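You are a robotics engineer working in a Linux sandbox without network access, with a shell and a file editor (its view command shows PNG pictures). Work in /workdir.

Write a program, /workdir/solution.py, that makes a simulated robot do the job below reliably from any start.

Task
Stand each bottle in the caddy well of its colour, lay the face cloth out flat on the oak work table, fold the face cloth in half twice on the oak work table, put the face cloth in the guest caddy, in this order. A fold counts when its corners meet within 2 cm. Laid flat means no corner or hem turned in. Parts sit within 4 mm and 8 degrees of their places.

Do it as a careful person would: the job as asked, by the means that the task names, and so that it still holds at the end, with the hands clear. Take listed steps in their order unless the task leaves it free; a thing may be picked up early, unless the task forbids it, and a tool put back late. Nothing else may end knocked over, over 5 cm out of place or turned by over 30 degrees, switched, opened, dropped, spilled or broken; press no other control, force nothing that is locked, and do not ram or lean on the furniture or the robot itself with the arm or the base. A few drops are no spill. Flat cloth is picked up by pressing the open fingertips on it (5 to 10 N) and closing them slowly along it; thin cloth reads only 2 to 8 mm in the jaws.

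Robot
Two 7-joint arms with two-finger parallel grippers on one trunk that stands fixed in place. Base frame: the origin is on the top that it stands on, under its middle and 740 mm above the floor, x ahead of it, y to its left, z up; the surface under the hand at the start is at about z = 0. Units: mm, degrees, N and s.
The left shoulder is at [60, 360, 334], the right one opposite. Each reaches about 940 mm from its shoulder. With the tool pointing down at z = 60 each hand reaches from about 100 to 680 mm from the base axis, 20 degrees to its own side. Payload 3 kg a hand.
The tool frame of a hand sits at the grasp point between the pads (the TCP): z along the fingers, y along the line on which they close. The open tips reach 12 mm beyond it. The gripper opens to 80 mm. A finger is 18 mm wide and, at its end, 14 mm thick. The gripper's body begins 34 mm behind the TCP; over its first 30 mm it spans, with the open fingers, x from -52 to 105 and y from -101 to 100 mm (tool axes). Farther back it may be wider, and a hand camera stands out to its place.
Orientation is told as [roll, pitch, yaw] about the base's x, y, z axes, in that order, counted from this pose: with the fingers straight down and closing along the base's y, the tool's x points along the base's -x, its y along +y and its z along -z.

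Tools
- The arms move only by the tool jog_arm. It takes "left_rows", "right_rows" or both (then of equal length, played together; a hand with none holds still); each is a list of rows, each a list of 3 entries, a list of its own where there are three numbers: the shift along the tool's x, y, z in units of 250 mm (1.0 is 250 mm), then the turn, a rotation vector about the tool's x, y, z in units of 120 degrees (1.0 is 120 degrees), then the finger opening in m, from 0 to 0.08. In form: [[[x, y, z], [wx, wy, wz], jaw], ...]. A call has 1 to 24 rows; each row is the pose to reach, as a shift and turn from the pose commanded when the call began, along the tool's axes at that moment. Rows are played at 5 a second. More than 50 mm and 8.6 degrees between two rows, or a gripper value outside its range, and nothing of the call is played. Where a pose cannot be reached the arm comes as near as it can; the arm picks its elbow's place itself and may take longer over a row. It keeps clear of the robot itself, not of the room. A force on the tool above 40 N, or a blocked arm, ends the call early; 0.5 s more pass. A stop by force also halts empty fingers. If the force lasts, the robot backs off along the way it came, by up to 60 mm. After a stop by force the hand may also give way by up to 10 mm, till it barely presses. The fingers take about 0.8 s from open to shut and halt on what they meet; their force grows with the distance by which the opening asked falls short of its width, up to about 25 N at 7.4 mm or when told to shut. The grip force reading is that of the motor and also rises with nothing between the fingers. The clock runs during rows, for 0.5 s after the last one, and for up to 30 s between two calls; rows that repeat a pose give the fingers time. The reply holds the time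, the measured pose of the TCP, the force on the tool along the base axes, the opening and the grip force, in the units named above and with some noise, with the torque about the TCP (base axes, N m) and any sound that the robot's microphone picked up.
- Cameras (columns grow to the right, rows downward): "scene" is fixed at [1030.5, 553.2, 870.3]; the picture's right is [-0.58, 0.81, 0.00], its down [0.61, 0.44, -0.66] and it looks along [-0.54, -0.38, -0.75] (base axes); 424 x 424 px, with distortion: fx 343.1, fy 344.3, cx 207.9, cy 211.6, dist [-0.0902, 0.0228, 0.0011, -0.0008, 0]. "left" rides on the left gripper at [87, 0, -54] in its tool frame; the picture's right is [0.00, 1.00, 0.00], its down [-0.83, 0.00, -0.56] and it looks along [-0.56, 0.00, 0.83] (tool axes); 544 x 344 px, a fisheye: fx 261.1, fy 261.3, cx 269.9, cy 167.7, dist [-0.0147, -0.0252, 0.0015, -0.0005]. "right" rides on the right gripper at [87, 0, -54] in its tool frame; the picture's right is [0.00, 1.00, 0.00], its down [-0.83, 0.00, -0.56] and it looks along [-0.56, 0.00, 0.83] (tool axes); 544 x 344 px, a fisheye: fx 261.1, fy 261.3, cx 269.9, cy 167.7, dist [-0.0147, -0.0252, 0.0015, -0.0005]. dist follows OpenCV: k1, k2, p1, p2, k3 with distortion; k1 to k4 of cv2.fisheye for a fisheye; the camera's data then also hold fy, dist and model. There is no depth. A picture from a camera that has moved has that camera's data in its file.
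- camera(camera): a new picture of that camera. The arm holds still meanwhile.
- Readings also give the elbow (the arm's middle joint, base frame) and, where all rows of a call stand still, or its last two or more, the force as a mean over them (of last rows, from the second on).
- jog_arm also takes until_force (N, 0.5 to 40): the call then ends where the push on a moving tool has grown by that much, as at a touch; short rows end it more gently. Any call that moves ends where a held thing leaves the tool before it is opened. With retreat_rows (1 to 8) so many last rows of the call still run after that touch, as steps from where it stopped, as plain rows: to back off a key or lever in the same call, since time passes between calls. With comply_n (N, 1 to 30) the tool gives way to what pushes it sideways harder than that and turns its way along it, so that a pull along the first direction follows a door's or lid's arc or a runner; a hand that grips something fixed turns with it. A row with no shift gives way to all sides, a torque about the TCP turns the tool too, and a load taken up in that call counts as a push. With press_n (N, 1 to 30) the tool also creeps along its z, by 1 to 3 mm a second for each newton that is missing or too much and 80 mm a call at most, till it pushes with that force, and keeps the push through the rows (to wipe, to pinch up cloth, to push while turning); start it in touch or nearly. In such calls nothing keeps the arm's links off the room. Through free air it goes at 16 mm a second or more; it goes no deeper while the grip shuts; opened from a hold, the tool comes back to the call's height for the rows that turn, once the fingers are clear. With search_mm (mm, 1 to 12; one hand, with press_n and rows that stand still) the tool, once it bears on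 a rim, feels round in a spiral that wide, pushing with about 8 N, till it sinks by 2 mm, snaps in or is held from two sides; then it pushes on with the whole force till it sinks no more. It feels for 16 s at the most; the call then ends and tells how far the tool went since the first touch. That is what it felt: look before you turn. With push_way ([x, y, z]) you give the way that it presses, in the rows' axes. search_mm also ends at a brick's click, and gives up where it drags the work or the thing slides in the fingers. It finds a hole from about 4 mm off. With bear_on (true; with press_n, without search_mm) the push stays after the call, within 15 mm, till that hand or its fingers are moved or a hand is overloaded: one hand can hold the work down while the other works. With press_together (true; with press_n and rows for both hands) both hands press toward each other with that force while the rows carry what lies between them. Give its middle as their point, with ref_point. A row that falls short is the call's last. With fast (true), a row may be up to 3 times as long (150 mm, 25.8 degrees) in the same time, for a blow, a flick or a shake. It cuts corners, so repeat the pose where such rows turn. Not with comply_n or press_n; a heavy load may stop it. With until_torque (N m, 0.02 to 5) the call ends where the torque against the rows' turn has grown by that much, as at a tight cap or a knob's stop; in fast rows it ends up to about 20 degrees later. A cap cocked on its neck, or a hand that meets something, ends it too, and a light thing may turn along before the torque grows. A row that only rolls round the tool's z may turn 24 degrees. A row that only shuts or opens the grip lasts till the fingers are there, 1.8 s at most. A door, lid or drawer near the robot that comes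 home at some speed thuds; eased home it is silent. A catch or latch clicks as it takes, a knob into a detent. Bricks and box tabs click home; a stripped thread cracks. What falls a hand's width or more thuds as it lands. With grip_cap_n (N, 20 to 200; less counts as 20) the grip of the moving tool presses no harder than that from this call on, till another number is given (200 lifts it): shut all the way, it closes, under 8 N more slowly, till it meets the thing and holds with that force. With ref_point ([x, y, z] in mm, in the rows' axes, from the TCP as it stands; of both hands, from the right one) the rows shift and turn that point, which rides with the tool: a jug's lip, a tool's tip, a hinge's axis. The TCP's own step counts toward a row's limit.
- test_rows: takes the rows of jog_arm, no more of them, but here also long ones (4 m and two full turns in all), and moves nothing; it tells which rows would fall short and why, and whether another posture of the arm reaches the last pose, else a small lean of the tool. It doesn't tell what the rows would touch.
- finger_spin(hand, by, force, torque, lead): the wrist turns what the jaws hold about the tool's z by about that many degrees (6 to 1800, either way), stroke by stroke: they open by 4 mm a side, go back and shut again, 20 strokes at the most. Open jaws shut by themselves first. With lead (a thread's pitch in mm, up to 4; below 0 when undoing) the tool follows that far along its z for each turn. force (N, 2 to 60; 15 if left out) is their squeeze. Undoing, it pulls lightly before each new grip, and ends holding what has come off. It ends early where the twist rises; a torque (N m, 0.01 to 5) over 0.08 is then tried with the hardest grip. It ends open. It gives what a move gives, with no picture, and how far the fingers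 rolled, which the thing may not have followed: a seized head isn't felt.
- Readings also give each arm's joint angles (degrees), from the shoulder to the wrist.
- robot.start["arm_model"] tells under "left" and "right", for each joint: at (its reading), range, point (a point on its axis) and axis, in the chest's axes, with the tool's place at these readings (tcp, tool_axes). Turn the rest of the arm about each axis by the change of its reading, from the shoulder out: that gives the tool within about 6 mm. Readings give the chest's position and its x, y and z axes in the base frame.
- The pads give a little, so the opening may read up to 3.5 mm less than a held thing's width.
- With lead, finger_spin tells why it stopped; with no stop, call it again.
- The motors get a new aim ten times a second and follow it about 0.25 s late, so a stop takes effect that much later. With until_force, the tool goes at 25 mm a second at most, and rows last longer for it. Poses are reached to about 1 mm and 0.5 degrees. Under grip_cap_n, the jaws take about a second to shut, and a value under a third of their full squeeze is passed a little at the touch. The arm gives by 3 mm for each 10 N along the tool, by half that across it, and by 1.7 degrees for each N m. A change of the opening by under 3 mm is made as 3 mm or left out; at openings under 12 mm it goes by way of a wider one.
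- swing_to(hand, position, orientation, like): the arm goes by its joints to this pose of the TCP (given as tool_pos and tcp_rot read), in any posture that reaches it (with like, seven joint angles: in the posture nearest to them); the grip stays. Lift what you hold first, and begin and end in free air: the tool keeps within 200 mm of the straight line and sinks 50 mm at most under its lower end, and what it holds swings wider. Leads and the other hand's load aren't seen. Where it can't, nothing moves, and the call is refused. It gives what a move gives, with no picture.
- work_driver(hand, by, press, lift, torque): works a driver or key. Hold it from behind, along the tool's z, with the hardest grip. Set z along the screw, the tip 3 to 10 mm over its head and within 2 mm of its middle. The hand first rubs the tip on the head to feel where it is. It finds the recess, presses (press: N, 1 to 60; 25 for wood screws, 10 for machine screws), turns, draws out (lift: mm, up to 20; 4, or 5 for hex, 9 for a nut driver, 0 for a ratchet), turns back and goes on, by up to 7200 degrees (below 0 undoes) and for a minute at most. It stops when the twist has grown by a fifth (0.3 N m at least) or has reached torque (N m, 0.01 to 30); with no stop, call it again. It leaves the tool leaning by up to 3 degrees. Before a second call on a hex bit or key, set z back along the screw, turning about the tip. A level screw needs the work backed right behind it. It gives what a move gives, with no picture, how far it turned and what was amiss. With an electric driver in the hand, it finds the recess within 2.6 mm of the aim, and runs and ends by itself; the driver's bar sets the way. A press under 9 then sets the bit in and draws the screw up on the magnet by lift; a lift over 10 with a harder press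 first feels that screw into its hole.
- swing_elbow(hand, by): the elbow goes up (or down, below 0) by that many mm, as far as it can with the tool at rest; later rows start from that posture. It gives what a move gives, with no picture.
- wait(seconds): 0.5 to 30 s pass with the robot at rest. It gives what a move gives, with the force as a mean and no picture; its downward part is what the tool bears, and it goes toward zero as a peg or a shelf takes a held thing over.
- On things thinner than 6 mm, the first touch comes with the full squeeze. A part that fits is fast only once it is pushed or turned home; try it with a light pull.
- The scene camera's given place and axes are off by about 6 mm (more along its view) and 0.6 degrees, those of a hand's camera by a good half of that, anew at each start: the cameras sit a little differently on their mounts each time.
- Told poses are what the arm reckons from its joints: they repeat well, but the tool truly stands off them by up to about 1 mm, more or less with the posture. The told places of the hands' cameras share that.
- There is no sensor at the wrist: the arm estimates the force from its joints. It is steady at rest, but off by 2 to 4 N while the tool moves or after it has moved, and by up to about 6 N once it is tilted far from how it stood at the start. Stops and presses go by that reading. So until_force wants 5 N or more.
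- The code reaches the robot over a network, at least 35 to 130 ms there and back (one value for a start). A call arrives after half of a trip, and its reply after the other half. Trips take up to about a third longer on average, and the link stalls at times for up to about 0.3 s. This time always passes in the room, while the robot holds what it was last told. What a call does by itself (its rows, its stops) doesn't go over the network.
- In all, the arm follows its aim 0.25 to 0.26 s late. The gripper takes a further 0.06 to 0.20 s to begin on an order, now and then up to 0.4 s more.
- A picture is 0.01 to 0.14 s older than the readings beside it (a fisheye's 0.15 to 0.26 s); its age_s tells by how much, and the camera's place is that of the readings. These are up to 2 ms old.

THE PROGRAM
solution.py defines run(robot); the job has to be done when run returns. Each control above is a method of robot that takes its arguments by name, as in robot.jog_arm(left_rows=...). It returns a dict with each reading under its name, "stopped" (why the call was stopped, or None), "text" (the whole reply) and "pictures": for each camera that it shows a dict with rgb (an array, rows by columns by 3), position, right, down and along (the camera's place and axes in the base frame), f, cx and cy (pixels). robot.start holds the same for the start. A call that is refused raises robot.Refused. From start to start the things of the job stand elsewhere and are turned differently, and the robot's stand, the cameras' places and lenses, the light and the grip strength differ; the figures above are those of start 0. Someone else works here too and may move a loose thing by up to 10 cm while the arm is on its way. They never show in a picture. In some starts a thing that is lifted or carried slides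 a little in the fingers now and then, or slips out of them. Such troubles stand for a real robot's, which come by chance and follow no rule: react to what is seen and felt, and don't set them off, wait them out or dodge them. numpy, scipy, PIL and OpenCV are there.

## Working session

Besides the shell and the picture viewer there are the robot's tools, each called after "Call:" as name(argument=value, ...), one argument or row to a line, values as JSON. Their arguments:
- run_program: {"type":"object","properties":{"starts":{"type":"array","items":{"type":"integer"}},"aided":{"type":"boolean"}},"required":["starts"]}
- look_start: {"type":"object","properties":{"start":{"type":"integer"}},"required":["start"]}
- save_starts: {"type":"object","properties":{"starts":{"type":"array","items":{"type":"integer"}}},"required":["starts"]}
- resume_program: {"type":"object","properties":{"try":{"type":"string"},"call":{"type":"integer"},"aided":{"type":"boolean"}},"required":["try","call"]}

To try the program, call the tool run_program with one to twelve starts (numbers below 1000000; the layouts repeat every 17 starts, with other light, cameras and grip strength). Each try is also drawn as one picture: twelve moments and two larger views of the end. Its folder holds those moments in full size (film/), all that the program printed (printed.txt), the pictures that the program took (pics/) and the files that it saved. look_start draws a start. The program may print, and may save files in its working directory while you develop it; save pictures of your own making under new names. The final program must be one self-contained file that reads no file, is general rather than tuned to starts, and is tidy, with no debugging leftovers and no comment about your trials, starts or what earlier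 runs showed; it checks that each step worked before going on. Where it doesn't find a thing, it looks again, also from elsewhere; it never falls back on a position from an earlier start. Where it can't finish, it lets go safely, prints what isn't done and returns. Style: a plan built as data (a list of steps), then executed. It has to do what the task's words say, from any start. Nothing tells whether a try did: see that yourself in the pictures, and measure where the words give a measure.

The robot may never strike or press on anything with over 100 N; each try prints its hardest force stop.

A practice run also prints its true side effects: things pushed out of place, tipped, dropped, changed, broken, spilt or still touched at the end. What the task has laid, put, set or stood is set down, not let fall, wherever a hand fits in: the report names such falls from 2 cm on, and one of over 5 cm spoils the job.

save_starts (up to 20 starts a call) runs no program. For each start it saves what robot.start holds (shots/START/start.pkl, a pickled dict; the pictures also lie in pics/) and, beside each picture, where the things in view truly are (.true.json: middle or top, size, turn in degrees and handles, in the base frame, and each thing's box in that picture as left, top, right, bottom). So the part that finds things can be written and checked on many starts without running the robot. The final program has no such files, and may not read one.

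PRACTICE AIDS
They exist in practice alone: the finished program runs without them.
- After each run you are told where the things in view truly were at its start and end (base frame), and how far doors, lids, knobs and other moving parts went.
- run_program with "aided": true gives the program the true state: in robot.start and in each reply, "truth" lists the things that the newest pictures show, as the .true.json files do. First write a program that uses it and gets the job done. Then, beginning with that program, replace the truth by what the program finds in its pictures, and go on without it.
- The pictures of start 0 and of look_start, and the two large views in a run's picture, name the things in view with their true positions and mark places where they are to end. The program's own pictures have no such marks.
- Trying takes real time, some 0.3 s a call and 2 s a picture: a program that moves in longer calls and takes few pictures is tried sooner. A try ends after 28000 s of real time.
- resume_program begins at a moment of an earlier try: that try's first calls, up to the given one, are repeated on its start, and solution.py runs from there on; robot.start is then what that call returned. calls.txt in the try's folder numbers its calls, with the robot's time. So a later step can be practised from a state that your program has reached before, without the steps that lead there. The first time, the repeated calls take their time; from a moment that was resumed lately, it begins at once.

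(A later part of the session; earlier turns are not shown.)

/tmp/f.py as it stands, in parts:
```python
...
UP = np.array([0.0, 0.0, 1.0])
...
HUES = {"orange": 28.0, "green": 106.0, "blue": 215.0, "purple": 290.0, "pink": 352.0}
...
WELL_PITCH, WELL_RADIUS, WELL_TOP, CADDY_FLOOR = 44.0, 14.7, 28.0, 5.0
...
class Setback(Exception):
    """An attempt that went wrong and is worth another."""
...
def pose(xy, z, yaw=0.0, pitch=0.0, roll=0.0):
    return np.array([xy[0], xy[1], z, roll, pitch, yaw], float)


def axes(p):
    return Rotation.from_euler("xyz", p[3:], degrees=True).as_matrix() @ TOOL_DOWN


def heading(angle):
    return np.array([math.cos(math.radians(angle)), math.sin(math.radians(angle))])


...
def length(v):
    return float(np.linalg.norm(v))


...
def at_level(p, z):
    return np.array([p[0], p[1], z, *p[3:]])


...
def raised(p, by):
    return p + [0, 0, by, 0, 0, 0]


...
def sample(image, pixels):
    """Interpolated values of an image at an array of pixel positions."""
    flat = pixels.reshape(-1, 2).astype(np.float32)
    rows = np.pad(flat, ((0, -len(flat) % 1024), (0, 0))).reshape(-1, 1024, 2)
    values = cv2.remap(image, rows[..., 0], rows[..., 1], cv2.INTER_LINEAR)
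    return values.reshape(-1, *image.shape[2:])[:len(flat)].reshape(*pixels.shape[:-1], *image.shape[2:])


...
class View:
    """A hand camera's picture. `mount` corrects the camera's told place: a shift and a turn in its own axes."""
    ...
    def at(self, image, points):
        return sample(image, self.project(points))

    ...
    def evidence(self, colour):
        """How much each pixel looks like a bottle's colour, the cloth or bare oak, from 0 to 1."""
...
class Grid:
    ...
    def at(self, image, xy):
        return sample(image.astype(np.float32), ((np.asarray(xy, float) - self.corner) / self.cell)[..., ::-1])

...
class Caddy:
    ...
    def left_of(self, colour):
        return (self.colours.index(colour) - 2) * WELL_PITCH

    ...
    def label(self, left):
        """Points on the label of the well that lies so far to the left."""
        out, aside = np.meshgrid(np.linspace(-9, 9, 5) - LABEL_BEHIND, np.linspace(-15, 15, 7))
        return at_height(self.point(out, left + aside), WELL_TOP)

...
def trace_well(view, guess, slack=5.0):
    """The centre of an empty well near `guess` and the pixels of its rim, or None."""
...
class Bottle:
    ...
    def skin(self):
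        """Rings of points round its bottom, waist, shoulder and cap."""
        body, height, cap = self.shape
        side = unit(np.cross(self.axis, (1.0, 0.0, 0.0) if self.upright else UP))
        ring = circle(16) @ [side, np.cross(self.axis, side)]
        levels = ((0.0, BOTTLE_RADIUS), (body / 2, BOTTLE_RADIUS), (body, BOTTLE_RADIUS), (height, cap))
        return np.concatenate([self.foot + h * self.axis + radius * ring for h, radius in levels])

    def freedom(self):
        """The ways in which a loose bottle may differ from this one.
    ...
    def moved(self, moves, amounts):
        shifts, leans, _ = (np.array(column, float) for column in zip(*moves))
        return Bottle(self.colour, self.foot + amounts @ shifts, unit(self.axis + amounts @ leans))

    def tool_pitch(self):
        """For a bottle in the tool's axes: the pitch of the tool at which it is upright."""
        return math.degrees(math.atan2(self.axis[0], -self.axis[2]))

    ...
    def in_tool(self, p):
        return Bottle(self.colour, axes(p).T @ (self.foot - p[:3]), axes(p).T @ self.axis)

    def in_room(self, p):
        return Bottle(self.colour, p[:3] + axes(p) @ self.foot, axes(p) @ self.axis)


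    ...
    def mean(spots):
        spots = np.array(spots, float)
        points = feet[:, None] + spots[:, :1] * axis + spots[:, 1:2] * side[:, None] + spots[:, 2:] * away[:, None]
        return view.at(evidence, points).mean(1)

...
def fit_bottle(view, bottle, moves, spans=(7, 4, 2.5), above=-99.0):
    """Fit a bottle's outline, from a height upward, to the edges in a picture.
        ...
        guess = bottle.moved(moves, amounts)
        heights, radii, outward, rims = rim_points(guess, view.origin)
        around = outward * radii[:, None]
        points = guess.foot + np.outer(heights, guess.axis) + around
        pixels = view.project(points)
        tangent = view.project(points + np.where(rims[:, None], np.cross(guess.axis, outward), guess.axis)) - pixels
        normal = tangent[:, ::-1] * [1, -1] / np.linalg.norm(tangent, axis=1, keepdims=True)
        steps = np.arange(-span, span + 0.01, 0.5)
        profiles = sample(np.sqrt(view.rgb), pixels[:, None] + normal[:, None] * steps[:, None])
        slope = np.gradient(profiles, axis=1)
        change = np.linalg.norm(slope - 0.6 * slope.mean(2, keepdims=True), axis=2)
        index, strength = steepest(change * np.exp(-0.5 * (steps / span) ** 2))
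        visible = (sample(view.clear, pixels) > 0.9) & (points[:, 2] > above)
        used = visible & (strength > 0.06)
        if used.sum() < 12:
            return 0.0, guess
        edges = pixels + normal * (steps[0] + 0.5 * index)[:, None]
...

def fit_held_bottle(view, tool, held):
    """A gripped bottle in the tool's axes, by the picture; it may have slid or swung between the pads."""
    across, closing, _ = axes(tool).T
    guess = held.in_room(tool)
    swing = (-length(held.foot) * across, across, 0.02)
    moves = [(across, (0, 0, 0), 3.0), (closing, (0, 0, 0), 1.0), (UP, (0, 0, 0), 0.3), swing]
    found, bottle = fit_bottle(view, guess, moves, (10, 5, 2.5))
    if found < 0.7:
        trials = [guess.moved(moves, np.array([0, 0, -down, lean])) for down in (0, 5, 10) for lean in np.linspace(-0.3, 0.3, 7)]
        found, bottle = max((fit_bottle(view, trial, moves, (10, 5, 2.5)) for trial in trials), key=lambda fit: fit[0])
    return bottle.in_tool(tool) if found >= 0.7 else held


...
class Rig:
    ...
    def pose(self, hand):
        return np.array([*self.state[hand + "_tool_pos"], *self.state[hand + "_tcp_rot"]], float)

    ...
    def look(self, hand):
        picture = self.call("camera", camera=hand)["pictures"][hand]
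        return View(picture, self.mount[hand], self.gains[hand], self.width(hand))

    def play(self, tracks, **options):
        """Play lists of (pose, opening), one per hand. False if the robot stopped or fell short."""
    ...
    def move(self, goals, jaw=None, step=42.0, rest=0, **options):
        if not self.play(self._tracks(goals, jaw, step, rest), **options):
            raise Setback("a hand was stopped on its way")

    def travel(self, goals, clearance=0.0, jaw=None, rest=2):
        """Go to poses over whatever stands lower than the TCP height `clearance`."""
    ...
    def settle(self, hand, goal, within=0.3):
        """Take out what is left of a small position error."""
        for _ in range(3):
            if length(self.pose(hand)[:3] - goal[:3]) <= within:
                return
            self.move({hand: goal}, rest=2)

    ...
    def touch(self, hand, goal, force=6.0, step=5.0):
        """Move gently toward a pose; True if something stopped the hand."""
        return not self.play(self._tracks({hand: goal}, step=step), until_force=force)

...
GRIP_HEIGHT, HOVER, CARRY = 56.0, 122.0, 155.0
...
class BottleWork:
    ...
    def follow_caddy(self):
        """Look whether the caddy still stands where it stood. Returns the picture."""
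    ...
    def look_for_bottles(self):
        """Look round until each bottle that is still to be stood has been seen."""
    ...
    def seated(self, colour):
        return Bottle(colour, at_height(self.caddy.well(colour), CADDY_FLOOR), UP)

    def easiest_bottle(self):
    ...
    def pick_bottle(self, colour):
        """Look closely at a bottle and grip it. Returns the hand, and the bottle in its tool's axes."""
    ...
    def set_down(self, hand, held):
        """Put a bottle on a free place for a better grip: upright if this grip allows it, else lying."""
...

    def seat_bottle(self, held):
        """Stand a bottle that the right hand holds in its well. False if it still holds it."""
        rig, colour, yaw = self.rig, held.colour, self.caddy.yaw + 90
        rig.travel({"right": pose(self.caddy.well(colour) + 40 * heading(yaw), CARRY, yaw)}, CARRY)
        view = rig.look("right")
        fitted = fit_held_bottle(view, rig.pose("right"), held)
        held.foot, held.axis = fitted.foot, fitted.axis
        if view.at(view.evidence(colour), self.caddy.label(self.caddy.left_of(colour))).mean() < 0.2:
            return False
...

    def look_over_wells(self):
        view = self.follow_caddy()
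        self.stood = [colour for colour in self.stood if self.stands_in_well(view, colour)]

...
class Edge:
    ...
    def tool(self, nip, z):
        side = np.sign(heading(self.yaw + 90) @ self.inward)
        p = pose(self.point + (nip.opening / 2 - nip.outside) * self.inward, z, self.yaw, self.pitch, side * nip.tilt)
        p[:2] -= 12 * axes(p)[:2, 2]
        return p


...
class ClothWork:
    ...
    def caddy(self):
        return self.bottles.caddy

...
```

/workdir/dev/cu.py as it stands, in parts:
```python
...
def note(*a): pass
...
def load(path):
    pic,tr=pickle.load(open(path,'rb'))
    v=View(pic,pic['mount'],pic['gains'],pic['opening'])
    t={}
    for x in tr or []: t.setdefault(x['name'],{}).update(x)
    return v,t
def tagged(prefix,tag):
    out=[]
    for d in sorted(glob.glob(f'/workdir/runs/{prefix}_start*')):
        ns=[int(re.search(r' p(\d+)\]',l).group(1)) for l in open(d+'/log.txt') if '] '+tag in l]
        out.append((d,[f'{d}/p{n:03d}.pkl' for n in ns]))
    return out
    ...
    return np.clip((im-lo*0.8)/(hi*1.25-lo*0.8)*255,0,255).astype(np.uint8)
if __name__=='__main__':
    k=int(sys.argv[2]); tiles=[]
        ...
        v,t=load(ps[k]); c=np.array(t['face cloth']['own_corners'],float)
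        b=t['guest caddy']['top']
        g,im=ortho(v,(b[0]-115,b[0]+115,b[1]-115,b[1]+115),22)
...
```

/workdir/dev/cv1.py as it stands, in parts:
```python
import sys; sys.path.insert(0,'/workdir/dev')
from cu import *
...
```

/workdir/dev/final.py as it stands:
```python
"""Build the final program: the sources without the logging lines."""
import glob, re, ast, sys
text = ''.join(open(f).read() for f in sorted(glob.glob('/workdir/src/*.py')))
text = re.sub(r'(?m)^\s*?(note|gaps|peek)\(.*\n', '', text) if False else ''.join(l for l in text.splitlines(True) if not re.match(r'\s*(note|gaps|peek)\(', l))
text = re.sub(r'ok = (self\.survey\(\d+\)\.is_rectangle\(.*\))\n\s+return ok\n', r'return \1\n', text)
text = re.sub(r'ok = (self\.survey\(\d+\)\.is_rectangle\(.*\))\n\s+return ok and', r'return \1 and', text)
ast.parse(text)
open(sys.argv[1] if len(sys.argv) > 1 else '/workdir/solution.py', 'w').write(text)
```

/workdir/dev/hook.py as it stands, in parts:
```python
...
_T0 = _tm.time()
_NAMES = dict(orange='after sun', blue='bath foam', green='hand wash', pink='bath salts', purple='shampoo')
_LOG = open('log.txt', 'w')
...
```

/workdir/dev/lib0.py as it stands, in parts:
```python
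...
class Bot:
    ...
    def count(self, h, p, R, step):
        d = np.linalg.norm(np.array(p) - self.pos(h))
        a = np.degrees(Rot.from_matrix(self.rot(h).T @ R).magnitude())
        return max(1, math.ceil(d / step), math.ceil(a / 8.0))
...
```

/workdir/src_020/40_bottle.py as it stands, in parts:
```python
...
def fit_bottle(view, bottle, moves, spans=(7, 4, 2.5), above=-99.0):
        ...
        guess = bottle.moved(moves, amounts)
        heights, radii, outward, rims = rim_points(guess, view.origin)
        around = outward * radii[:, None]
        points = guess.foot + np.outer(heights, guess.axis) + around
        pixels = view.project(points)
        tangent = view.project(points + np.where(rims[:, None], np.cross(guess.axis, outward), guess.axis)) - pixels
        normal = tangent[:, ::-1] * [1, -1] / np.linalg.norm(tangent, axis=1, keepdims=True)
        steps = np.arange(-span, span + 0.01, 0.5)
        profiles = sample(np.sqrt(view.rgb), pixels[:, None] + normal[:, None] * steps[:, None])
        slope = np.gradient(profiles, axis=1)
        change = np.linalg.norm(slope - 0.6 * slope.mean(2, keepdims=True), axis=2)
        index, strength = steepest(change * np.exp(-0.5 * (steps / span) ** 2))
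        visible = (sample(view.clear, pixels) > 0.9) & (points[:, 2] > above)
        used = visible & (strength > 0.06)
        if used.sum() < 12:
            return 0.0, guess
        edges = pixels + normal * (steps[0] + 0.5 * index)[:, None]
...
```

View /tmp/a.png

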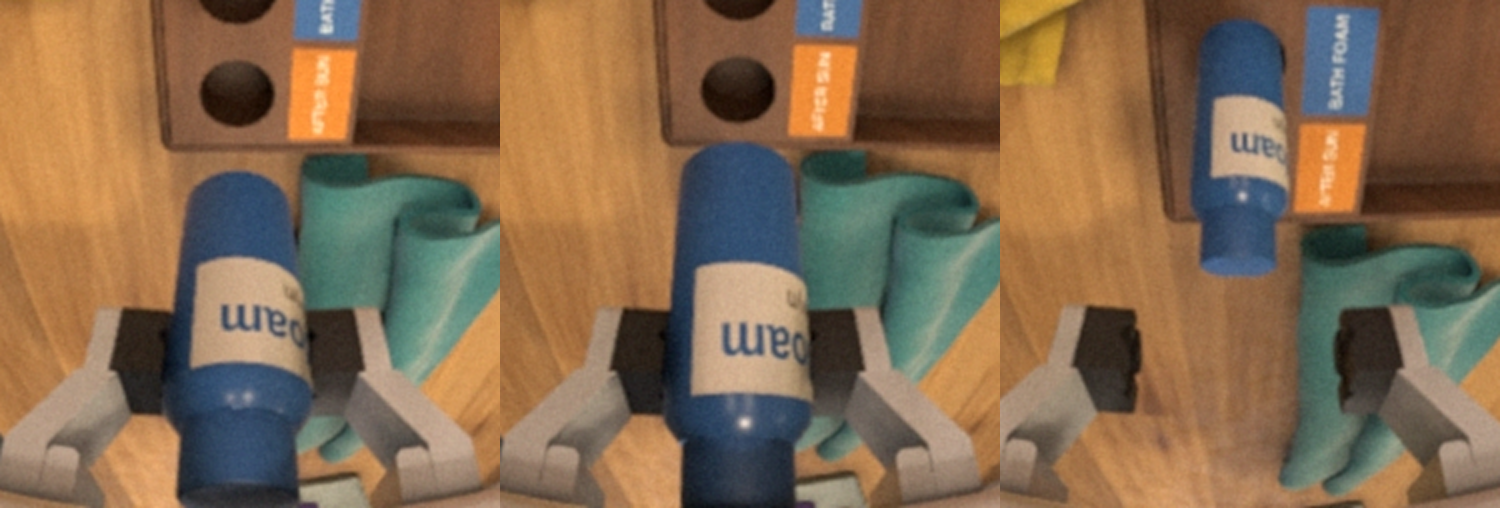

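```bash
cd /workdir; cat > dev/hv.py <<'E'
import re,glob,sys,numpy as np
np.set_printoptions(precision=2,suppress=True,linewidth=200)
nums=lambda s:[float(x) for x in re.findall(r'-?\d+\.?\d*(?:e-?\d+)?',s)]
rows=[]
for pre in sys.argv[1:]:
  for d in sorted(glob.glob(f'/workdir/runs/{pre}_*')):
    last=None; cal=None
    for l in open(d+'/log.txt'):
        l=l.split('] ',1)[1]
        if l.startswith('calib'): cal=nums(l)[:6]
        if l.startswith('hover') and 'TRUE' in l and 'None' not in l:
            c=l.split()[1]; hand=l.split()[2]; v=nums(l)
            if len(v)<14: continue
            last=dict(c=c,hand=hand,yaw=v[2],pitch=v[1],found=v[3],mid=np.array(v[4:7]),true=np.array(v[10:12]),z=v[12],tilt=v[13],start=d.split('start')[-1],cal=cal)
        if l.startswith('held') and last:
            v=nums(l); last['held']=v[1:3]; last['hp']=v[4]
        if l.startswith('down') and last and 'held' in last and 'down' not in last:
            last['down']=nums(l)[0]; rows.append(last)
for r in rows:
    h=32 if r['c']=='pink' else 39
    a=np.radians(r['yaw']); X=-np.array([np.cos(a),np.sin(a)]); Y=np.array([-np.sin(a),np.cos(a)])
    e=r['mid'][:2]-r['true']; r['ez']=r['mid'][2]-h-r['z']; r['ex']=e@X; r['ey']=e@Y
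    print(r['start'],f"{r['c']:7} yaw {r['yaw']:4.0f} f {r['found']:.2f} z {r['z']:.0f} ex {r['ex']:5.1f} ey {r['ey']:5.1f} ez {r['ez']:5.1f} held {r['held'][0]:5.1f} {r['held'][1]:5.1f} down {r['down']:5.1f}", '***' if r['down']>10 else '')
for c in ('pink','blue','purple','orange','green'):
    s=[r for r in rows if r['c']==c]
    print(c,len(s),*[f"{k} {np.mean([r[k] for r in s]):.2f}±{np.std([r[k] for r in s]):.2f}" for k in ('ex','ey','ez')], sum(r['down']>10 for r in s))
E
python3 dev/hv.py 037 021
```

```text
300 pink    yaw   90 f 1.00 z 5 ex   0.1 ey   0.2 ez  -0.3 held  -0.2  -0.0 down  -0.3 
300 blue    yaw   90 f 0.96 z 5 ex  -0.8 ey   0.1 ez  -1.1 held  -0.1   0.4 down  -0.7 
300 purple  yaw   90 f 0.93 z 5 ex  -0.2 ey   0.5 ez  -0.5 held  -0.6   0.2 down  -0.7 
300 green   yaw   90 f 0.97 z 0 ex  -0.6 ey   0.0 ez  -0.9 held  -1.0   0.4 down  -0.9 
300 orange  yaw   90 f 0.97 z 0 ex  -0.5 ey   0.3 ez  -0.5 held  -0.7  -0.1 down  -0.6 
301 pink    yaw   90 f 0.96 z 5 ex   0.8 ey   0.8 ez  -0.4 held  -0.6  -0.0 down  -0.2 
301 blue    yaw   90 f 0.88 z 5 ex  -0.2 ey   0.9 ez  -1.6 held  -0.5   0.1 down  20.3 ***
301 purple  yaw   90 f 0.84 z 5 ex  -0.5 ey   0.6 ez  -1.1 held  -0.4   0.3 down  -1.3 
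301 orange  yaw   90 f 0.91 z 5 ex   0.2 ey   0.5 ez  -0.7 held  -1.2  -0.1 down  -0.8 
301 green   yaw   90 f 1.00 z 0 ex   0.1 ey   0.7 ez  -0.8 held  -0.3   0.2 down   0.1 
302 pink    yaw   90 f 0.99 z 5 ex  -0.2 ey   2.0 ez  -0.6 held  -0.5   0.6 down  -0.6 
302 blue    yaw   90 f 0.90 z 5 ex  -1.3 ey   1.6 ez  -2.2 held   9.5   0.1 down  20.8 ***
302 purple  yaw   90 f 0.88 z 5 ex  -0.3 ey   1.3 ez  -0.8 held   0.1   0.8 down  -0.2 
302 orange  yaw   90 f 0.97 z 5 ex  -0.9 ey   2.1 ez  -1.4 held  -1.0   0.9 down  -3.2 
303 pink    yaw   90 f 0.97 z 5 ex   0.7 ey  -0.1 ez   0.4 held  -0.3  -0.1 down   0.6 
303 blue    yaw   90 f 0.99 z 5 ex  -0.0 ey  -1.0 ez  -0.9 held  -0.7   0.1 down  -0.9 
303 purple  yaw   90 f 0.96 z 5 ex   0.5 ey  -0.3 ez  -0.4 held  -0.2   0.8 down  -0.2 
303 orange  yaw   90 f 0.99 z 5 ex   0.9 ey  -0.2 ez  -0.0 held  -0.7   0.3 down  -0.1 
303 green   yaw   90 f 1.00 z 0 ex   0.5 ey   0.1 ez  -0.4 held  -0.6   0.2 down  -0.7 
304 pink    yaw   90 f 0.91 z 5 ex  -2.1 ey  -0.1 ez  -1.0 held  -0.3  -0.4 down  -1.4 
304 blue    yaw   90 f 0.88 z 5 ex  -2.3 ey  -0.4 ez  -1.5 held  -1.3  -0.1 down  21.2 ***
304 purple  yaw   90 f 0.87 z 5 ex  -1.7 ey  -0.4 ez  -0.9 held  -0.8  -0.0 down  21.7 ***
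304 orange  yaw   90 f 0.91 z 5 ex  -1.5 ey   0.0 ez  -0.5 held  -1.0  -0.1 down  -0.6 
304 green   yaw   90 f 0.93 z 0 ex  -1.3 ey  -0.3 ez  -0.5 held  -1.0  -0.2 down  -0.8 
305 pink    yaw   90 f 0.94 z 5 ex   0.4 ey  -0.0 ez   0.1 held   0.1   0.1 down   0.7 
305 blue    yaw   90 f 0.94 z 5 ex   0.4 ey  -0.1 ez  -0.9 held  -1.0   0.5 down  -0.8 
305 purple  yaw   90 f 0.85 z 5 ex  -0.1 ey  -0.2 ez  -0.5 held  -0.3   0.8 down  -0.2 
305 orange  yaw   90 f 0.97 z 5 ex  -0.5 ey   0.1 ez  -0.1 held  -0.3   0.6 down   0.5 
305 green   yaw   90 f 0.99 z 0 ex   0.1 ey   0.4 ez  -0.9 held   2.2   0.8 down   3.5 
306 pink    yaw   90 f 0.96 z 5 ex   0.3 ey   0.3 ez  -0.8 held  -1.3   0.1 down  -0.8 
306 blue    yaw   90 f 0.93 z 5 ex  -0.7 ey   0.2 ez  -2.1 held  -1.7   0.8 down  -2.0 
306 purple  yaw   90 f 0.88 z 5 ex  -0.8 ey   0.3 ez  -1.6 held  -0.4   0.5 down  -1.5 
306 orange  yaw   90 f 0.93 z 0 ex  -0.4 ey   0.9 ez  -0.8 held  -0.4   0.8 down  -0.9 
306 green   yaw   90 f 0.97 z 0 ex  -0.5 ey   0.1 ez  -1.3 held  -1.5   0.5 down  -1.7 
307 pink    yaw   90 f 1.00 z 5 ex   0.0 ey  -0.1 ez  -0.3 held  -1.5   0.0 down  28.2 ***
307 blue    yaw   90 f 0.97 z 5 ex  -1.0 ey  -0.1 ez  -1.3 held  -0.6   0.6 down  20.6 ***
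307 purple  yaw   90 f 0.96 z 5 ex   0.1 ey   0.2 ez  -0.6 held  -0.3   0.5 down  -0.6 
307 orange  yaw   90 f 0.96 z 5 ex  -0.6 ey   0.1 ez  -0.7 held  -0.7   0.1 down  20.7 ***
307 green   yaw   90 f 1.00 z 5 ex  -0.9 ey  -0.4 ez  -1.5 held  -1.0   0.4 down  -1.4 
307 pink    yaw   90 f 0.96 z 0 ex   0.9 ey  -0.0 ez   0.5 held  -0.0  -0.0 down   1.0 
308 pink    yaw   90 f 0.99 z 5 ex  -0.7 ey  -0.2 ez  -0.5 held  -0.6  -0.1 down  21.3 ***
308 blue    yaw   90 f 0.93 z 5 ex  -2.3 ey  -0.1 ez  -1.5 held  -0.8   0.1 down  -1.6 
308 purple  yaw   90 f 0.84 z 5 ex  -1.8 ey  -0.1 ez  -1.2 held  -0.9   0.5 down  20.2 ***
308 orange  yaw   90 f 0.96 z 5 ex  -1.1 ey  -0.1 ez  -0.7 held  -1.4   0.3 down  20.6 ***
308 green   yaw   90 f 0.97 z 0 ex  -1.3 ey   0.2 ez  -1.1 held  -0.9   0.5 down  20.1 ***
309 pink    yaw   90 f 0.99 z 5 ex   0.1 ey   0.5 ez  -0.5 held   1.4   0.2 down   1.8 
309 blue    yaw   90 f 1.00 z 5 ex   0.0 ey   0.5 ez  -1.6 held  -1.6   0.2 down  20.4 ***
309 purple  yaw   90 f 0.96 z 5 ex   0.1 ey   1.1 ez  -0.8 held  -1.0   0.5 down  -0.8 
309 orange  yaw   90 f 0.97 z 5 ex  -0.3 ey   0.8 ez  -0.7 held  -0.6   0.1 down  -0.4 
309 green   yaw   90 f 1.00 z 0 ex   0.4 ey   1.3 ez  -1.0 held  -1.4  -0.0 down  -0.8 
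310 pink    yaw   90 f 0.97 z 5 ex   0.4 ey   0.2 ez  -0.4 held  -0.6   0.2 down  -0.2 
310 blue    yaw   90 f 0.96 z 5 ex   0.1 ey   0.1 ez  -2.4 held  -1.6   0.0 down  20.7 ***
310 purple  yaw   90 f 0.91 z 5 ex   0.0 ey   0.2 ez  -0.9 held  -1.8   0.6 down  -1.2 
310 orange  yaw   90 f 0.99 z 5 ex   0.1 ey   0.0 ez  -0.8 held  -1.3   0.5 down  -0.5 
310 green   yaw   90 f 0.99 z 0 ex   0.0 ey   0.1 ez  -0.8 held  -1.4   0.3 down  -0.4 
311 pink    yaw   90 f 0.97 z 5 ex  -0.3 ey  -0.4 ez  -0.7 held  -0.3  -0.0 down  -0.5 
311 blue    yaw   90 f 0.97 z 5 ex  -0.6 ey  -0.5 ez  -1.6 held  -1.0   0.5 down  19.7 ***
311 purple  yaw   90 f 0.93 z 5 ex  -0.2 ey   0.3 ez  -1.1 held   0.1   0.2 down  -0.7 
311 orange  yaw   90 f 0.93 z 5 ex  -0.4 ey  -0.4 ez  -0.9 held  -1.2   0.1 down  20.8 ***
311 green   yaw   90 f 1.00 z 0 ex  -0.2 ey   0.3 ez  -0.8 held  -0.5   0.2 down  -0.5 
204 pink    yaw   90 f 0.96 z 5 ex  -0.9 ey  -0.1 ez  -0.6 held  -0.5   0.7 down  -0.6 
204 blue    yaw   90 f 0.93 z 5 ex  -1.9 ey  -0.1 ez  -1.5 held  -0.5   0.8 down  -1.2 
204 purple  yaw   90 f 0.82 z 5 ex  -1.6 ey   0.1 ez  -0.7 held  -0.8   0.3 down  -0.8 
204 orange  yaw   90 f 0.97 z 0 ex  -1.5 ey   0.2 ez  -0.5 held  -0.9   0.5 down  -0.8 
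204 green   yaw   90 f 0.96 z 0 ex  -0.9 ey  -0.5 ez  -1.1 held  -0.1   0.3 down   0.6 
205 pink    yaw   90 f 0.97 z 5 ex   0.8 ey  -0.4 ez  -0.5 held  -1.2  -0.2 down   1.1 
205 blue    yaw   90 f 0.99 z 5 ex   0.2 ey   0.3 ez  -1.3 held  -0.8  -0.1 down  -0.7 
205 purple  yaw   90 f 0.91 z 5 ex   0.8 ey   0.5 ez  -0.9 held  -0.7   0.1 down  -0.7 
205 orange  yaw   90 f 0.96 z 5 ex  -0.1 ey  -0.2 ez  -0.6 held  -0.0   0.1 down  -0.6 
205 green   yaw   90 f 0.99 z 0 ex   0.6 ey   0.7 ez  -0.8 held  -0.7   0.4 down  -0.7 
206 pink    yaw   90 f 0.97 z 5 ex  -0.4 ey  -0.9 ez  -0.4 held  -0.8  -0.3 down  -0.7 
206 blue    yaw   90 f 0.91 z 5 ex  -1.4 ey  -1.1 ez  -1.0 held  -0.9  -0.2 down  -1.1 
206 purple  yaw   90 f 0.88 z 5 ex  -1.6 ey  -0.4 ez  -1.0 held  -0.1  -0.0 down  -1.0 
206 orange  yaw   90 f 0.97 z 0 ex  -0.9 ey  -0.9 ez  -0.3 held  -0.8  -0.6 down  -0.2 
206 green   yaw   90 f 0.99 z 0 ex  -0.9 ey  -0.8 ez  -0.8 held  -1.1  -0.4 down  20.5 ***
207 pink    yaw   90 f 0.97 z 5 ex   0.5 ey  -1.5 ez  -0.6 held   1.9  -0.1 down   1.7 
207 blue    yaw   90 f 0.91 z 5 ex  -0.3 ey  -1.1 ez  -1.5 held  -0.9   0.4 down  20.0 ***
207 purple  yaw   90 f 0.90 z 5 ex   0.7 ey  -0.9 ez  -0.6 held   0.2  -0.6 down  -0.2 
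207 orange  yaw   90 f 0.96 z 5 ex   0.4 ey  -1.6 ez  -0.8 held  -1.0  -0.2 down  -0.2 
207 green   yaw   90 f 1.00 z 0 ex   0.8 ey  -0.9 ez  -0.8 held  -0.9  -0.3 down  -0.6 
208 pink    yaw   90 f 0.93 z 5 ex  -0.3 ey  -0.3 ez  -0.3 held  -0.6  -0.5 down  -0.4 
208 blue    yaw   90 f 0.96 z 5 ex  -1.8 ey  -0.2 ez  -1.8 held  -0.1  -0.1 down  -1.8 
208 purple  yaw   90 f 0.90 z 5 ex  -1.1 ey  -0.3 ez  -1.1 held  -1.4   0.1 down  -1.2 
208 orange  yaw   90 f 0.97 z 5 ex  -0.7 ey  -0.3 ez  -0.7 held  -0.9  -0.3 down  -0.5 
208 green   yaw   90 f 1.00 z 0 ex  -1.0 ey  -0.4 ez  -1.1 held   0.1  -0.4 down   1.2 
209 pink    yaw   90 f 1.00 z 5 ex   0.6 ey   0.8 ez   0.5 held  -0.5   0.4 down   0.1 
209 blue    yaw   90 f 0.94 z 5 ex  -1.0 ey   0.6 ez  -1.5 held  -0.3  -0.1 down  19.6 ***
209 purple  yaw   90 f 0.96 z 5 ex  -1.0 ey   0.1 ez  -0.5 held  -0.3   0.6 down  -0.1 
209 orange  yaw   90 f 0.94 z 5 ex  -0.3 ey   0.7 ez  -0.5 held  -1.0   0.3 down  -0.4 
209 green   yaw   90 f 0.99 z 0 ex  -0.1 ey   0.2 ez  -1.0 held  -0.5   0.1 down  -0.7 
pink 19 ex 0.04±0.73 ey 0.03±0.70 ez -0.32±0.42 2
blue 18 ex -0.83±0.85 ey -0.03±0.66 ez -1.52±0.41 9
purple 18 ex -0.48±0.81 ey 0.14±0.54 ez -0.83±0.31 2
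orange 18 ex -0.45±0.61 ey 0.11±0.74 ez -0.62±0.30 3
green 17 ex -0.31±0.65 ey 0.05±0.55 ez -0.92±0.26 2
```

```bash
cd /workdir; grep -h "stands" runs/037_*/log.txt runs/021_*/log.txt | sed -E 's/^\[[^]]*\] //' | awk '{gsub(/[\[\]]/," "); print $2,$3,$7,$4,$5,$NF}' | sort -k2,2n | head -24; echo; grep -h "stands" runs/037_*/log.txt runs/021_*/log.txt | sed -E 's/^\[[^]]*\] //' | awk '{gsub(/[\[\]]/," "); print $2,$3,$7,$4,$5,$NF}' | sort -k3,3n | head -14; grep -c stands runs/037_start300/log.txt; python3 - <<'E'
import pickle
p,t=pickle.load(open('/workdir/runs/037_start302/p011.pkl','rb'))
print(p.keys()); print([x for x in t if 'foam' in x['name']])
E
```

```text
orange 0.42 0.47 -4.64 0.1 60
blue 0.57 0.31 -2.4 -1.86 28
orange 0.88 0.81 0.34 -0.84 0
green 0.9 0.94 -0.41 -0.62 0
orange 0.9 0.81 0.12 -1.44 0
purple 0.9 0.84 0.27 -0.92 0
blue 0.93 0.98 0.53 -0.94 0
blue 0.93 1.0 0.99 -0.19 0
green 0.93 1.0 0.28 -1.35 0
orange 0.93 0.78 0.24 -2.47 0
orange 0.93 0.82 -0.01 -1.85 0
orange 0.93 0.94 0.58 2.87 0
purple 0.93 0.9 -0.38 -0.5 0
purple 0.93 0.93 -0.4 -1.58 0
purple 0.93 0.93 0.41 0.42 0
purple 0.93 0.96 0.74 -1.93 0
purple 0.93 0.97 0.97 -0.14 0
pink 0.94 0.97 0.02 -1.32 0
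pink 0.94 1.0 -0.45 0.23 0
pink 0.94 1.0 0.13 -0.16 0
pink 0.94 1.0 0.15 0.23 0
blue 0.95 0.89 -0.27 -1.17 0
blue 0.95 0.9 -0.25 -2.5 0
blue 0.95 0.9 0.22 -2.65 0

blue 0.57 0.31 -2.4 -1.86 28
orange 0.42 0.47 -4.64 0.1 60
orange 0.97 0.63 -0.44 -1.5 0
orange 0.97 0.67 0.14 -0.56 0
orange 0.97 0.72 -0.13 -0.88 0
orange 0.97 0.73 0.08 -1.05 0
orange 0.95 0.76 0.97 -1.84 0
orange 0.97 0.77 -0.36 -1.31 0
orange 0.93 0.78 0.24 -2.47 0
blue 1.0 0.79 -1.03 -1.55 0
orange 1.0 0.79 -0.01 -1.37 0
purple 1.0 0.8 1.34 1.92 0
orange 0.88 0.81 0.34 -0.84 0
orange 0.9 0.81 0.12 -1.44 0
10
dict_keys(['position', 'right', 'down', 'along', 'f', 'cx', 'cy', 'fy', 'dist', 'model', 'age_s', 'rgb', 'opening', 'mount', 'gains', 'pose', 'hand'])
[{'name': 'bath foam bottle', 'centre': [445.0, -342.0, 143.0], 'size': [28.0, 28.0, 78.0], 'yaw': -76.0, 'tilt': 1, 'foot_top_z': [103.0, 182.0]}]
```

```bash
cd /workdir; python3 dev/final.py /tmp/f.py; cat > dev/geo.py <<'E'
import re,glob,sys,pickle,numpy as np,types
np.set_printoptions(precision=2,suppress=True,linewidth=200)
nums=lambda s:[float(x) for x in re.findall(r'-?\d+\.?\d*(?:e-?\d+)?',s)]
NAMES = dict(orange='after sun', blue='bath foam', green='hand wash', pink='bath salts', purple='shampoo')
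def module(*subs):
    src=open('/tmp/f.py').read()
    for a,b in subs:
        assert a in src,a
        src=src.replace(a,b)
    m=types.ModuleType('m'); sys.modules['m']=m; exec(src,m.__dict__); return m
def cases(*pres):
  out=[]
  for pre in pres:
   for d in sorted(glob.glob(f'/workdir/runs/{pre}_*')):
    last=None
    for l in open(d+'/log.txt'):
        k=int(re.search(r' p(\d+)\]',l).group(1)); l=l.split('] ',1)[1]
        if l.startswith('hover') and 'TRUE' in l and 'None' not in l:
            v=nums(l)
            if len(v)<14: continue
            last=dict(c=l.split()[1],hand=l.split()[2],yaw=v[2],mid=np.array(v[4:7]),true=np.array(v[10:12]),z=v[12],tilt=v[13],start=d.split('start')[-1],hover=f'{d}/p{k:03d}.pkl')
        if l.startswith('held') and last and 'held' not in last: last['held']=f'{d}/p{k:03d}.pkl'; last['shift']=nums(l)[1]
        if l.startswith('down') and last and 'held' in last and 'down' not in last:
            last['down']=nums(l)[0]; out.append(last)
  return out
def view(m,f):
    p,t=pickle.load(open(f,'rb')); return m.View(p,p['mount'],p['gains'],p['opening']),p,t
if __name__=='__main__':
  C=cases('037','021')
  for name,subs in [('base',[]),('lin',[("sample(np.sqrt(view.rgb),","sample(view.rgb / 20,")]),
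     ('sq',[("sample(np.sqrt(view.rgb),","sample(view.rgb**1.5 / 300,")])]:
    m=module(*subs); R=[]
    for r in C:
        v,p,t=view(m,r['hover']); h=32 if r['c']=='pink' else 39
        b=m.Bottle(r['c'],r['mid']-(0,0,h),m.UP); f,b=m.fit_bottle(v,b,b.freedom(),(4,2.5))
        a=np.radians(r['yaw']); X=-np.array([np.cos(a),np.sin(a)])
        R.append((r['c'],(b.foot[:2]-r['true'])@X,b.foot[2]-r['z'],f))
    print(name)
    for c in NAMES:
        s=np.array([x[1:] for x in R if x[0]==c]); print('  ',c,s.mean(0),s.std(0))
E
python3 dev/geo.py
```

```text
base
   orange [-0.4  -0.55  0.96] [0.72 0.4  0.02]
   blue [-0.77 -1.43  0.94] [0.85 0.43 0.04]
   green [-0.58 -1.28  0.98] [0.64 0.26 0.02]
   pink [ 0.23 -0.06  0.97] [0.66 0.39 0.02]
   purple [-0.36 -0.68  0.9 ] [0.83 0.33 0.04]
lin
   orange [-0.17 -0.24  0.96] [0.71 0.29 0.02]
   blue [-0.43 -0.92  0.92] [0.85 0.37 0.05]
   green [-0.13 -0.64  0.98] [0.66 0.22 0.03]
   pink [ 0.12 -0.1   0.97] [0.63 0.27 0.02]
   purple [-0.2  -0.47  0.89] [0.79 0.2  0.05]
sq
   orange [-0.12 -0.2   0.95] [0.7  0.28 0.03]
   blue [-0.11 -0.44  0.91] [0.84 0.34 0.06]
   green [ 0.27 -0.08  0.96] [0.69 0.23 0.04]
   pink [ 0.03 -0.15  0.97] [0.61 0.27 0.03]
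   purple [-0.04 -0.28  0.86] [0.74 0.19 0.05]
```

```bash
cd /workdir; cat > /tmp/g2.py <<'E'
import sys; sys.path.insert(0,'/workdir/dev')
from geo import *
C=cases('037','021')
def sub(g): return [("profiles = sample(np.sqrt(view.rgb), pixels[:, None] + normal[:, None] * steps[:, None])",
 f"profiles = sample(view.rgb, pixels[:, None] + normal[:, None] * steps[:, None]) + 1\n        profiles = profiles ** {g} / (2 * {g} * profiles.mean(1, keepdims=True) ** ({g} - 0.5))")]
def sub2(g): return [("profiles = sample(np.sqrt(view.rgb), pixels[:, None] + normal[:, None] * steps[:, None])",
 f"profiles = sample(view.rgb, pixels[:, None] + normal[:, None] * steps[:, None]) + 1\n        profiles = profiles ** {g} / (2 * {g} * profiles.mean((1,2), keepdims=True) ** ({g} - 0.5))")]
for name,subs in [('base',[]),('1.5',sub(1.5)),('2',sub(2)),('1.5all',sub2(1.5)),('2all',sub2(2))]:
    m=module(*subs); R=[]
    for r in C:
        v,p,t=view(m,r['hover']); h=32 if r['c']=='pink' else 39
        b=m.Bottle(r['c'],r['mid']-(0,0,h),m.UP); f,b=m.fit_bottle(v,b,b.freedom(),(4,2.5))
        a=np.radians(r['yaw']); X=-np.array([np.cos(a),np.sin(a)])
        # held: true z, x from the hover
        v2,p2,t2=view(m,r['held']); tool=p2['pose']
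        grip=m.pose(r['mid'][:2],max(56,r['mid'][2]-h+48),r['yaw'])
        held=b.in_tool(grip); held.foot[1]=0
        g=held.in_room(tool); ax=m.axes(tool).T
        f2,b2=m.fit_bottle(v2,g,[(ax[0],(0,0,0),3.0),(ax[1],(0,0,0),1.0)],(10,5,2.5))
        d=b2.in_tool(tool).foot-held.foot
        R.append((r['c'],(b.foot[:2]-r['true'])@X,b.foot[2]-r['z'],f,d[0],d[1],f2))
    print(name)
    for c in NAMES:
        s=np.array([x[1:] for x in R if x[0]==c]); print('  ',f'{c:7}',np.median(s,0),1.48*np.median(np.abs(s-np.median(s,0)),0),s[:,2].min())
E
python3 /tmp/g2.py
```

```text
base
   orange  [-0.35 -0.53  0.96 -0.82  0.14  1.  ] [0.74 0.31 0.03 0.62 0.41 0.  ] 0.9117647058823529
   blue    [-0.68 -1.42  0.94 -0.96  0.17  1.  ] [1.06 0.32 0.04 0.56 0.36 0.  ] 0.8529411764705882
   green   [-0.59 -1.31  0.99 -0.82  0.24  0.97] [0.92 0.26 0.02 0.69 0.27 0.04] 0.9117647058823529
   pink    [ 0.34 -0.09  0.99 -0.37 -0.02  0.92] [0.66 0.29 0.02 0.48 0.28 0.05] 0.9264705882352942
   purple  [-0.04 -0.66  0.9  -0.57  0.39  0.96] [0.97 0.36 0.03 0.44 0.33 0.03] 0.8235294117647058
1.5
   orange  [ 0.   -0.05  0.96 -0.4   0.16  1.  ] [0.78 0.27 0.02 0.49 0.34 0.  ] 0.9264705882352942
   blue    [ 0.07 -0.38  0.92 -0.55  0.16  1.  ] [0.93 0.35 0.04 0.44 0.35 0.  ] 0.8382352941176471
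   green   [ 0.23 -0.08  0.97 -0.64  0.35  1.  ] [0.76 0.29 0.   0.45 0.23 0.  ] 0.8970588235294118
   pink    [ 0.06 -0.28  0.97 -0.47  0.01  0.92] [0.44 0.27 0.02 0.34 0.34 0.04] 0.8970588235294118
   purple  [ 0.1  -0.29  0.88 -0.5   0.41  0.94] [0.76 0.2  0.05 0.4  0.4  0.04] 0.8235294117647058
2
   orange  [ 0.19  0.16  0.96 -0.24  0.13  1.  ] [0.64 0.38 0.02 0.41 0.28 0.  ] 0.9117647058823529
   blue    [ 0.35  0.06  0.9  -0.42  0.15  1.  ] [0.84 0.32 0.05 0.47 0.33 0.  ] 0.8382352941176471
   green   [ 0.63  0.43  0.97 -0.62  0.35  1.  ] [0.84 0.3  0.02 0.41 0.22 0.  ] 0.8676470588235294
   pink    [-0.15 -0.44  0.97 -0.5   0.05  0.92] [0.43 0.21 0.02 0.34 0.37 0.06] 0.8823529411764706
   purple  [ 0.29 -0.01  0.91 -0.53  0.47  0.93] [0.68 0.32 0.05 0.38 0.44 0.09] 0.8235294117647058
1.5all
   orange  [-0.16 -0.19  0.97 -0.48  0.18  1.  ] [0.63 0.33 0.02 0.43 0.33 0.  ] 0.9264705882352942
   blue    [ 0.05 -0.38  0.93 -0.54  0.18  1.  ] [0.88 0.33 0.04 0.43 0.35 0.  ] 0.8529411764705882
   green   [ 0.26 -0.05  0.97 -0.71  0.32  1.  ] [0.81 0.25 0.02 0.5  0.31 0.  ] 0.8823529411764706
   pink    [ 0.07 -0.13  0.97 -0.48 -0.02  0.92] [0.52 0.31 0.02 0.33 0.34 0.03] 0.9411764705882353
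   purple  [ 0.01 -0.29  0.9  -0.48  0.44  0.93] [0.84 0.22 0.07 0.4  0.35 0.05] 0.8235294117647058
2all
   orange  [-0.12 -0.32  0.97 -0.37  0.18  1.  ] [0.76 0.31 0.02 0.43 0.3  0.  ] 0.9117647058823529
   blue    [ 0.33  0.08  0.94 -0.38  0.17  1.  ] [0.88 0.26 0.04 0.46 0.34 0.  ] 0.8529411764705882
   green   [ 0.61  0.49  0.97 -0.77  0.37  1.  ] [0.82 0.38 0.02 0.5  0.3  0.  ] 0.8970588235294118
   pink    [-0.03 -0.3   0.97 -0.51 -0.01  0.92] [0.59 0.43 0.02 0.42 0.34 0.03] 0.9411764705882353
   purple  [ 0.21 -0.09  0.89 -0.35  0.48  0.89] [0.66 0.31 0.03 0.49 0.38 0.08] 0.8382352941176471
```

```bash
cd /workdir; python3 - <<'E'
def edit(path,*pairs):
    s=open(path).read()
    for a,b in pairs:
        assert s.count(a)==1,(s.count(a),a)
        s=s.replace(a,b)
    open(path,'w').write(s)
edit('src/40_bottle.py',
("""        profiles = sample(np.sqrt(view.rgb), pixels[:, None] + normal[:, None] * steps[:, None])
        slope = np.gradient(profiles, axis=1)
""","""        profiles = sample(view.rgb, pixels[:, None] + normal[:, None] * steps[:, None]) + 1
        slope = np.gradient(profiles ** 1.5, axis=1) / (3 * profiles.mean((1, 2), keepdims=True))
"""))
s=open('src/40_bottle.py').read()
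s=s[:s.index('def fit_held_bottle')]+'''def fit_held_bottle(view, tool, held, pushed):
    """A gripped bottle in the tool's axes, by the picture. Its weight makes it slide between the pads; a push swings it."""
    ahead, closing, _ = axes(tool).T
    guess, still = held.in_room(tool), np.zeros(3)
    moves = [(-length(held.foot) * ahead, ahead, 0.3) if pushed else (UP, still, 8.0), (closing, still, 1.0)]
    starts = [guess.moved(moves, np.array([amount, 0])) for amount in (np.linspace(-0.4, 0.4, 9) if pushed else (0, -6, -12))]
    found, bottle = max((fit_bottle(view, start, moves) for start in starts), key=lambda fit: fit[0])
    note("held", held.colour, found, bottle.in_tool(tool).foot - held.foot, bottle.in_tool(tool).tool_pitch())
    return bottle.in_tool(tool) if found > 0.7 else held
'''
open('src/40_bottle.py','w').write(s)
s=open('src/70_job.py').read()
a=s.index('    def seat_bottle'); b=s.index('    def look_over_wells')
s=s[:a]+'''    def look_at_held(self, held, pushed):
        """Take a picture of the bottle in the right hand and correct `held` by it. Returns the picture."""
        view = self.rig.look("right")
        fitted = fit_held_bottle(view, self.rig.pose("right"), held, pushed)
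        held.foot, held.axis = fitted.foot, fitted.axis
        return view

    def seat_bottle(self, held):
        """Stand a bottle that the right hand holds in its well. False if it still holds it."""
        rig, colour, yaw = self.rig, held.colour, self.caddy.yaw + 90
        rig.travel({"right": pose(self.caddy.well(colour) + 40 * heading(yaw), CARRY, yaw)}, CARRY)
        view = self.look_at_held(held, pushed=False)
        traced = trace_well(view, self.caddy.well(colour), slack=12.0)
        note("well", colour, traced and traced[0] - self.caddy.well(colour), view.at(view.evidence(colour), self.caddy.label(self.caddy.left_of(colour))).mean())
        if not traced or view.at(view.evidence(colour), self.caddy.label(self.caddy.left_of(colour))).mean() < 0.1:
            return False
        self.caddy.middle = self.caddy.middle + traced[0] - self.caddy.well(colour)
        foot = held.in_room(pose((0, 0), 0, yaw)).foot
        over = pose(self.caddy.well(colour) - foot[:2], WELL_TOP + 9 - foot[2], yaw)
        floor = CADDY_FLOOR - foot[2]
        rig.move({"right": [at_level(over, CARRY), over]}, rest=2)
        rig.settle("right", over, 0.25)
        rig.touch("right", at_level(over, floor - 4), 7, step=3)
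        note("down", rig.pose("right")[2] - floor)
        if rig.pose("right")[2] > floor + 12:
            rig.play({"right": [(rig.pose("right"), 0)] * 24}, press_n=8, search_mm=3)
            note("search", rig.pose("right")[:2] - over[:2], rig.pose("right")[2] - floor)
            sunk = rig.pose("right")[2] < floor + 3
            if not sunk:
                rig.move({"right": at_level(rig.pose("right"), CARRY)}, rest=2)
                self.look_at_held(held, pushed=True)
                return False
        rig.grip(["right"], 42)
        rig.move({"right": raised(rig.pose("right"), 70)}, rest=2)
        if not self.stands_in_well(rig.look("right"), colour):
            raise Setback(f"the {colour} bottle is not in its well")
        self.stood.append(colour)
        return True

    def stands_in_well(self, view, colour):
        bottle = self.seated(colour)
        found, fitted = fit_bottle(view, bottle, bottle.freedom()[:2], above=WELL_TOP + 4)
        cap = np.concatenate([bottle.skin()[-16:] - h * UP for h in (5.0, 10.0, 15.0)])
        coloured = view.at(view.evidence(colour), cap).mean()
        note("stands", colour, found, fitted.foot - bottle.foot, coloured)
        return coloured > (0.15 if found > 0.75 and length(fitted.foot - bottle.foot) < 5 else 0.7)

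    def stand_a_bottle(self):
        """Stand the easiest of the loose bottles in its well, or put it where it can be gripped for that."""
        if len(self.loose) + len(self.stood) < len(HUES):
            self.look_for_bottles()
        hand, held = self.pick_bottle(self.easiest_bottle())
        for_the_well = hand == "right" and abs(held.tool_pitch()) < 4
        if for_the_well and self.seat_bottle(held):
            return
        self.set_down(hand, held)
        if for_the_well:
            self.follow_caddy()

'''+s[b:]
s=s.replace("""            sunk = rig.pose("right")[2] < floor + 3
            if not sunk:
""","""            if rig.pose("right")[2] > floor + 3:
""")
open('src/70_job.py','w').write(s)
E
python3 dev/final.py /tmp/f.py; cat > /tmp/g3.py <<'E'
import sys; sys.path.insert(0,'/workdir/dev')
from geo import *
C=cases('037','021'); m=module(); R=[]
for r in C:
    v,p,t=view(m,r['hover']); h=32 if r['c']=='pink' else 39
    b=m.Bottle(r['c'],r['mid']-(0,0,h),m.UP); f,b=m.fit_bottle(v,b,b.freedom(),(4,2.5))
    v2,p2,t2=view(m,r['held']); tool=p2['pose']
    grip=m.pose(r['mid'][:2],max(56,r['mid'][2]-h+48),r['yaw'])
    held=b.in_tool(grip); held.foot[1]=0
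    d=m.fit_held_bottle(v2,tool,held,False); 
    tz=[x for x in t2 if x['name']==NAMES[r['c']]+' bottle'][0]['foot_top_z'][0]
    cad=[x for x in t2 if x['name']=='guest caddy'][0]
    well=tool[:2]-(0,40); lab=m.Caddy(well,0.0,[]).label(0.0)
    ev=v2.at(v2.evidence(r['c']),lab).mean()
    R.append((*(d.foot-held.foot),d.in_room(tool).foot[2]-tz,ev))
    if abs(R[-1][2])>1.8 or abs(R[-1][3])>1.5 or ev<0.5 or d is held: print(r['start'],r['c'],np.array(R[-1]),r['down'],d is held)
    if r['start']=='302' and r['c']=='blue':
        v3,p3,_=view(m,r['held'].replace('011','012')); e=m.fit_held_bottle(v3,p3['pose'],d,True); print('swung',e.foot-d.foot,e.tool_pitch())
print(np.median(R,0),np.std(R,0))
E
python3 /tmp/g3.py
```

```text
300 green [ 0.    0.56 -1.63  1.58  0.96] -0.93 False
300 orange [-0.   -0.08  0.08  0.09  0.3 ] -0.57 False
301 orange [ 0.   -0.14 -1.25  0.47  0.46] -0.81 False
302 blue [ 0.01  0.53 -3.06  2.23  0.8 ] 20.82 False
swung [11.35 -0.    0.  ] -12.935239872068902
302 orange [-0.01  0.99 -1.97  0.59  0.54] -3.2 False
304 blue [-0.01 -0.19 -1.95  2.01  0.82] 21.23 False
304 orange [-0.   -0.08 -1.1   0.97  0.48] -0.63 False
305 blue [ 0.    0.51 -1.84  1.88  0.81] -0.79 False
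305 purple [ 0.    0.84 -2.2   1.58  0.84] -0.21 False
305 green [0.01 0.81 3.9  0.46 0.92] 3.55 False
306 green [-0.    0.61 -2.26  1.93  0.89] -1.68 False
307 pink [-0.01  0.23  5.51 -0.09  0.88] 28.21 False
308 green [ 0.    0.35 -2.29  2.5   0.99] 20.09 False
309 orange [ 0.    0.18 -0.22  0.46  0.45] -0.38 False
309 green [ 0.    0.02 -1.35  2.03  0.95] -0.76 False
310 purple [-0.    0.47 -2.53  2.1   0.87] -1.2 False
310 orange [-0.    0.37 -1.26  1.73  0.52] -0.54 False
310 green [-0.01  0.37 -1.77  1.98  0.86] -0.37 False
204 orange [ 0.    0.39 -0.57  0.91  0.28] -0.81 False
204 green [ 0.    0.36 -0.64  2.15  0.89] 0.63 False
205 orange [-0.    0.24  0.34  0.24  0.41] -0.61 False
206 green [-0.   -0.41 -2.42  2.42  0.88] 20.46 False
207 pink [-0.   -0.4   2.23 -0.54  0.95] 1.74 False
207 orange [-0.   -0.09 -0.78  0.37  0.44] -0.24 False
208 green [-0.   -0.22  0.29  1.55  0.85] 1.19 False
209 orange [-0.01  0.3  -1.58  1.7   0.58] -0.39 False
[ 0.    0.23 -0.77  0.71  0.83] [0.   0.36 1.14 0.72 0.17]
```

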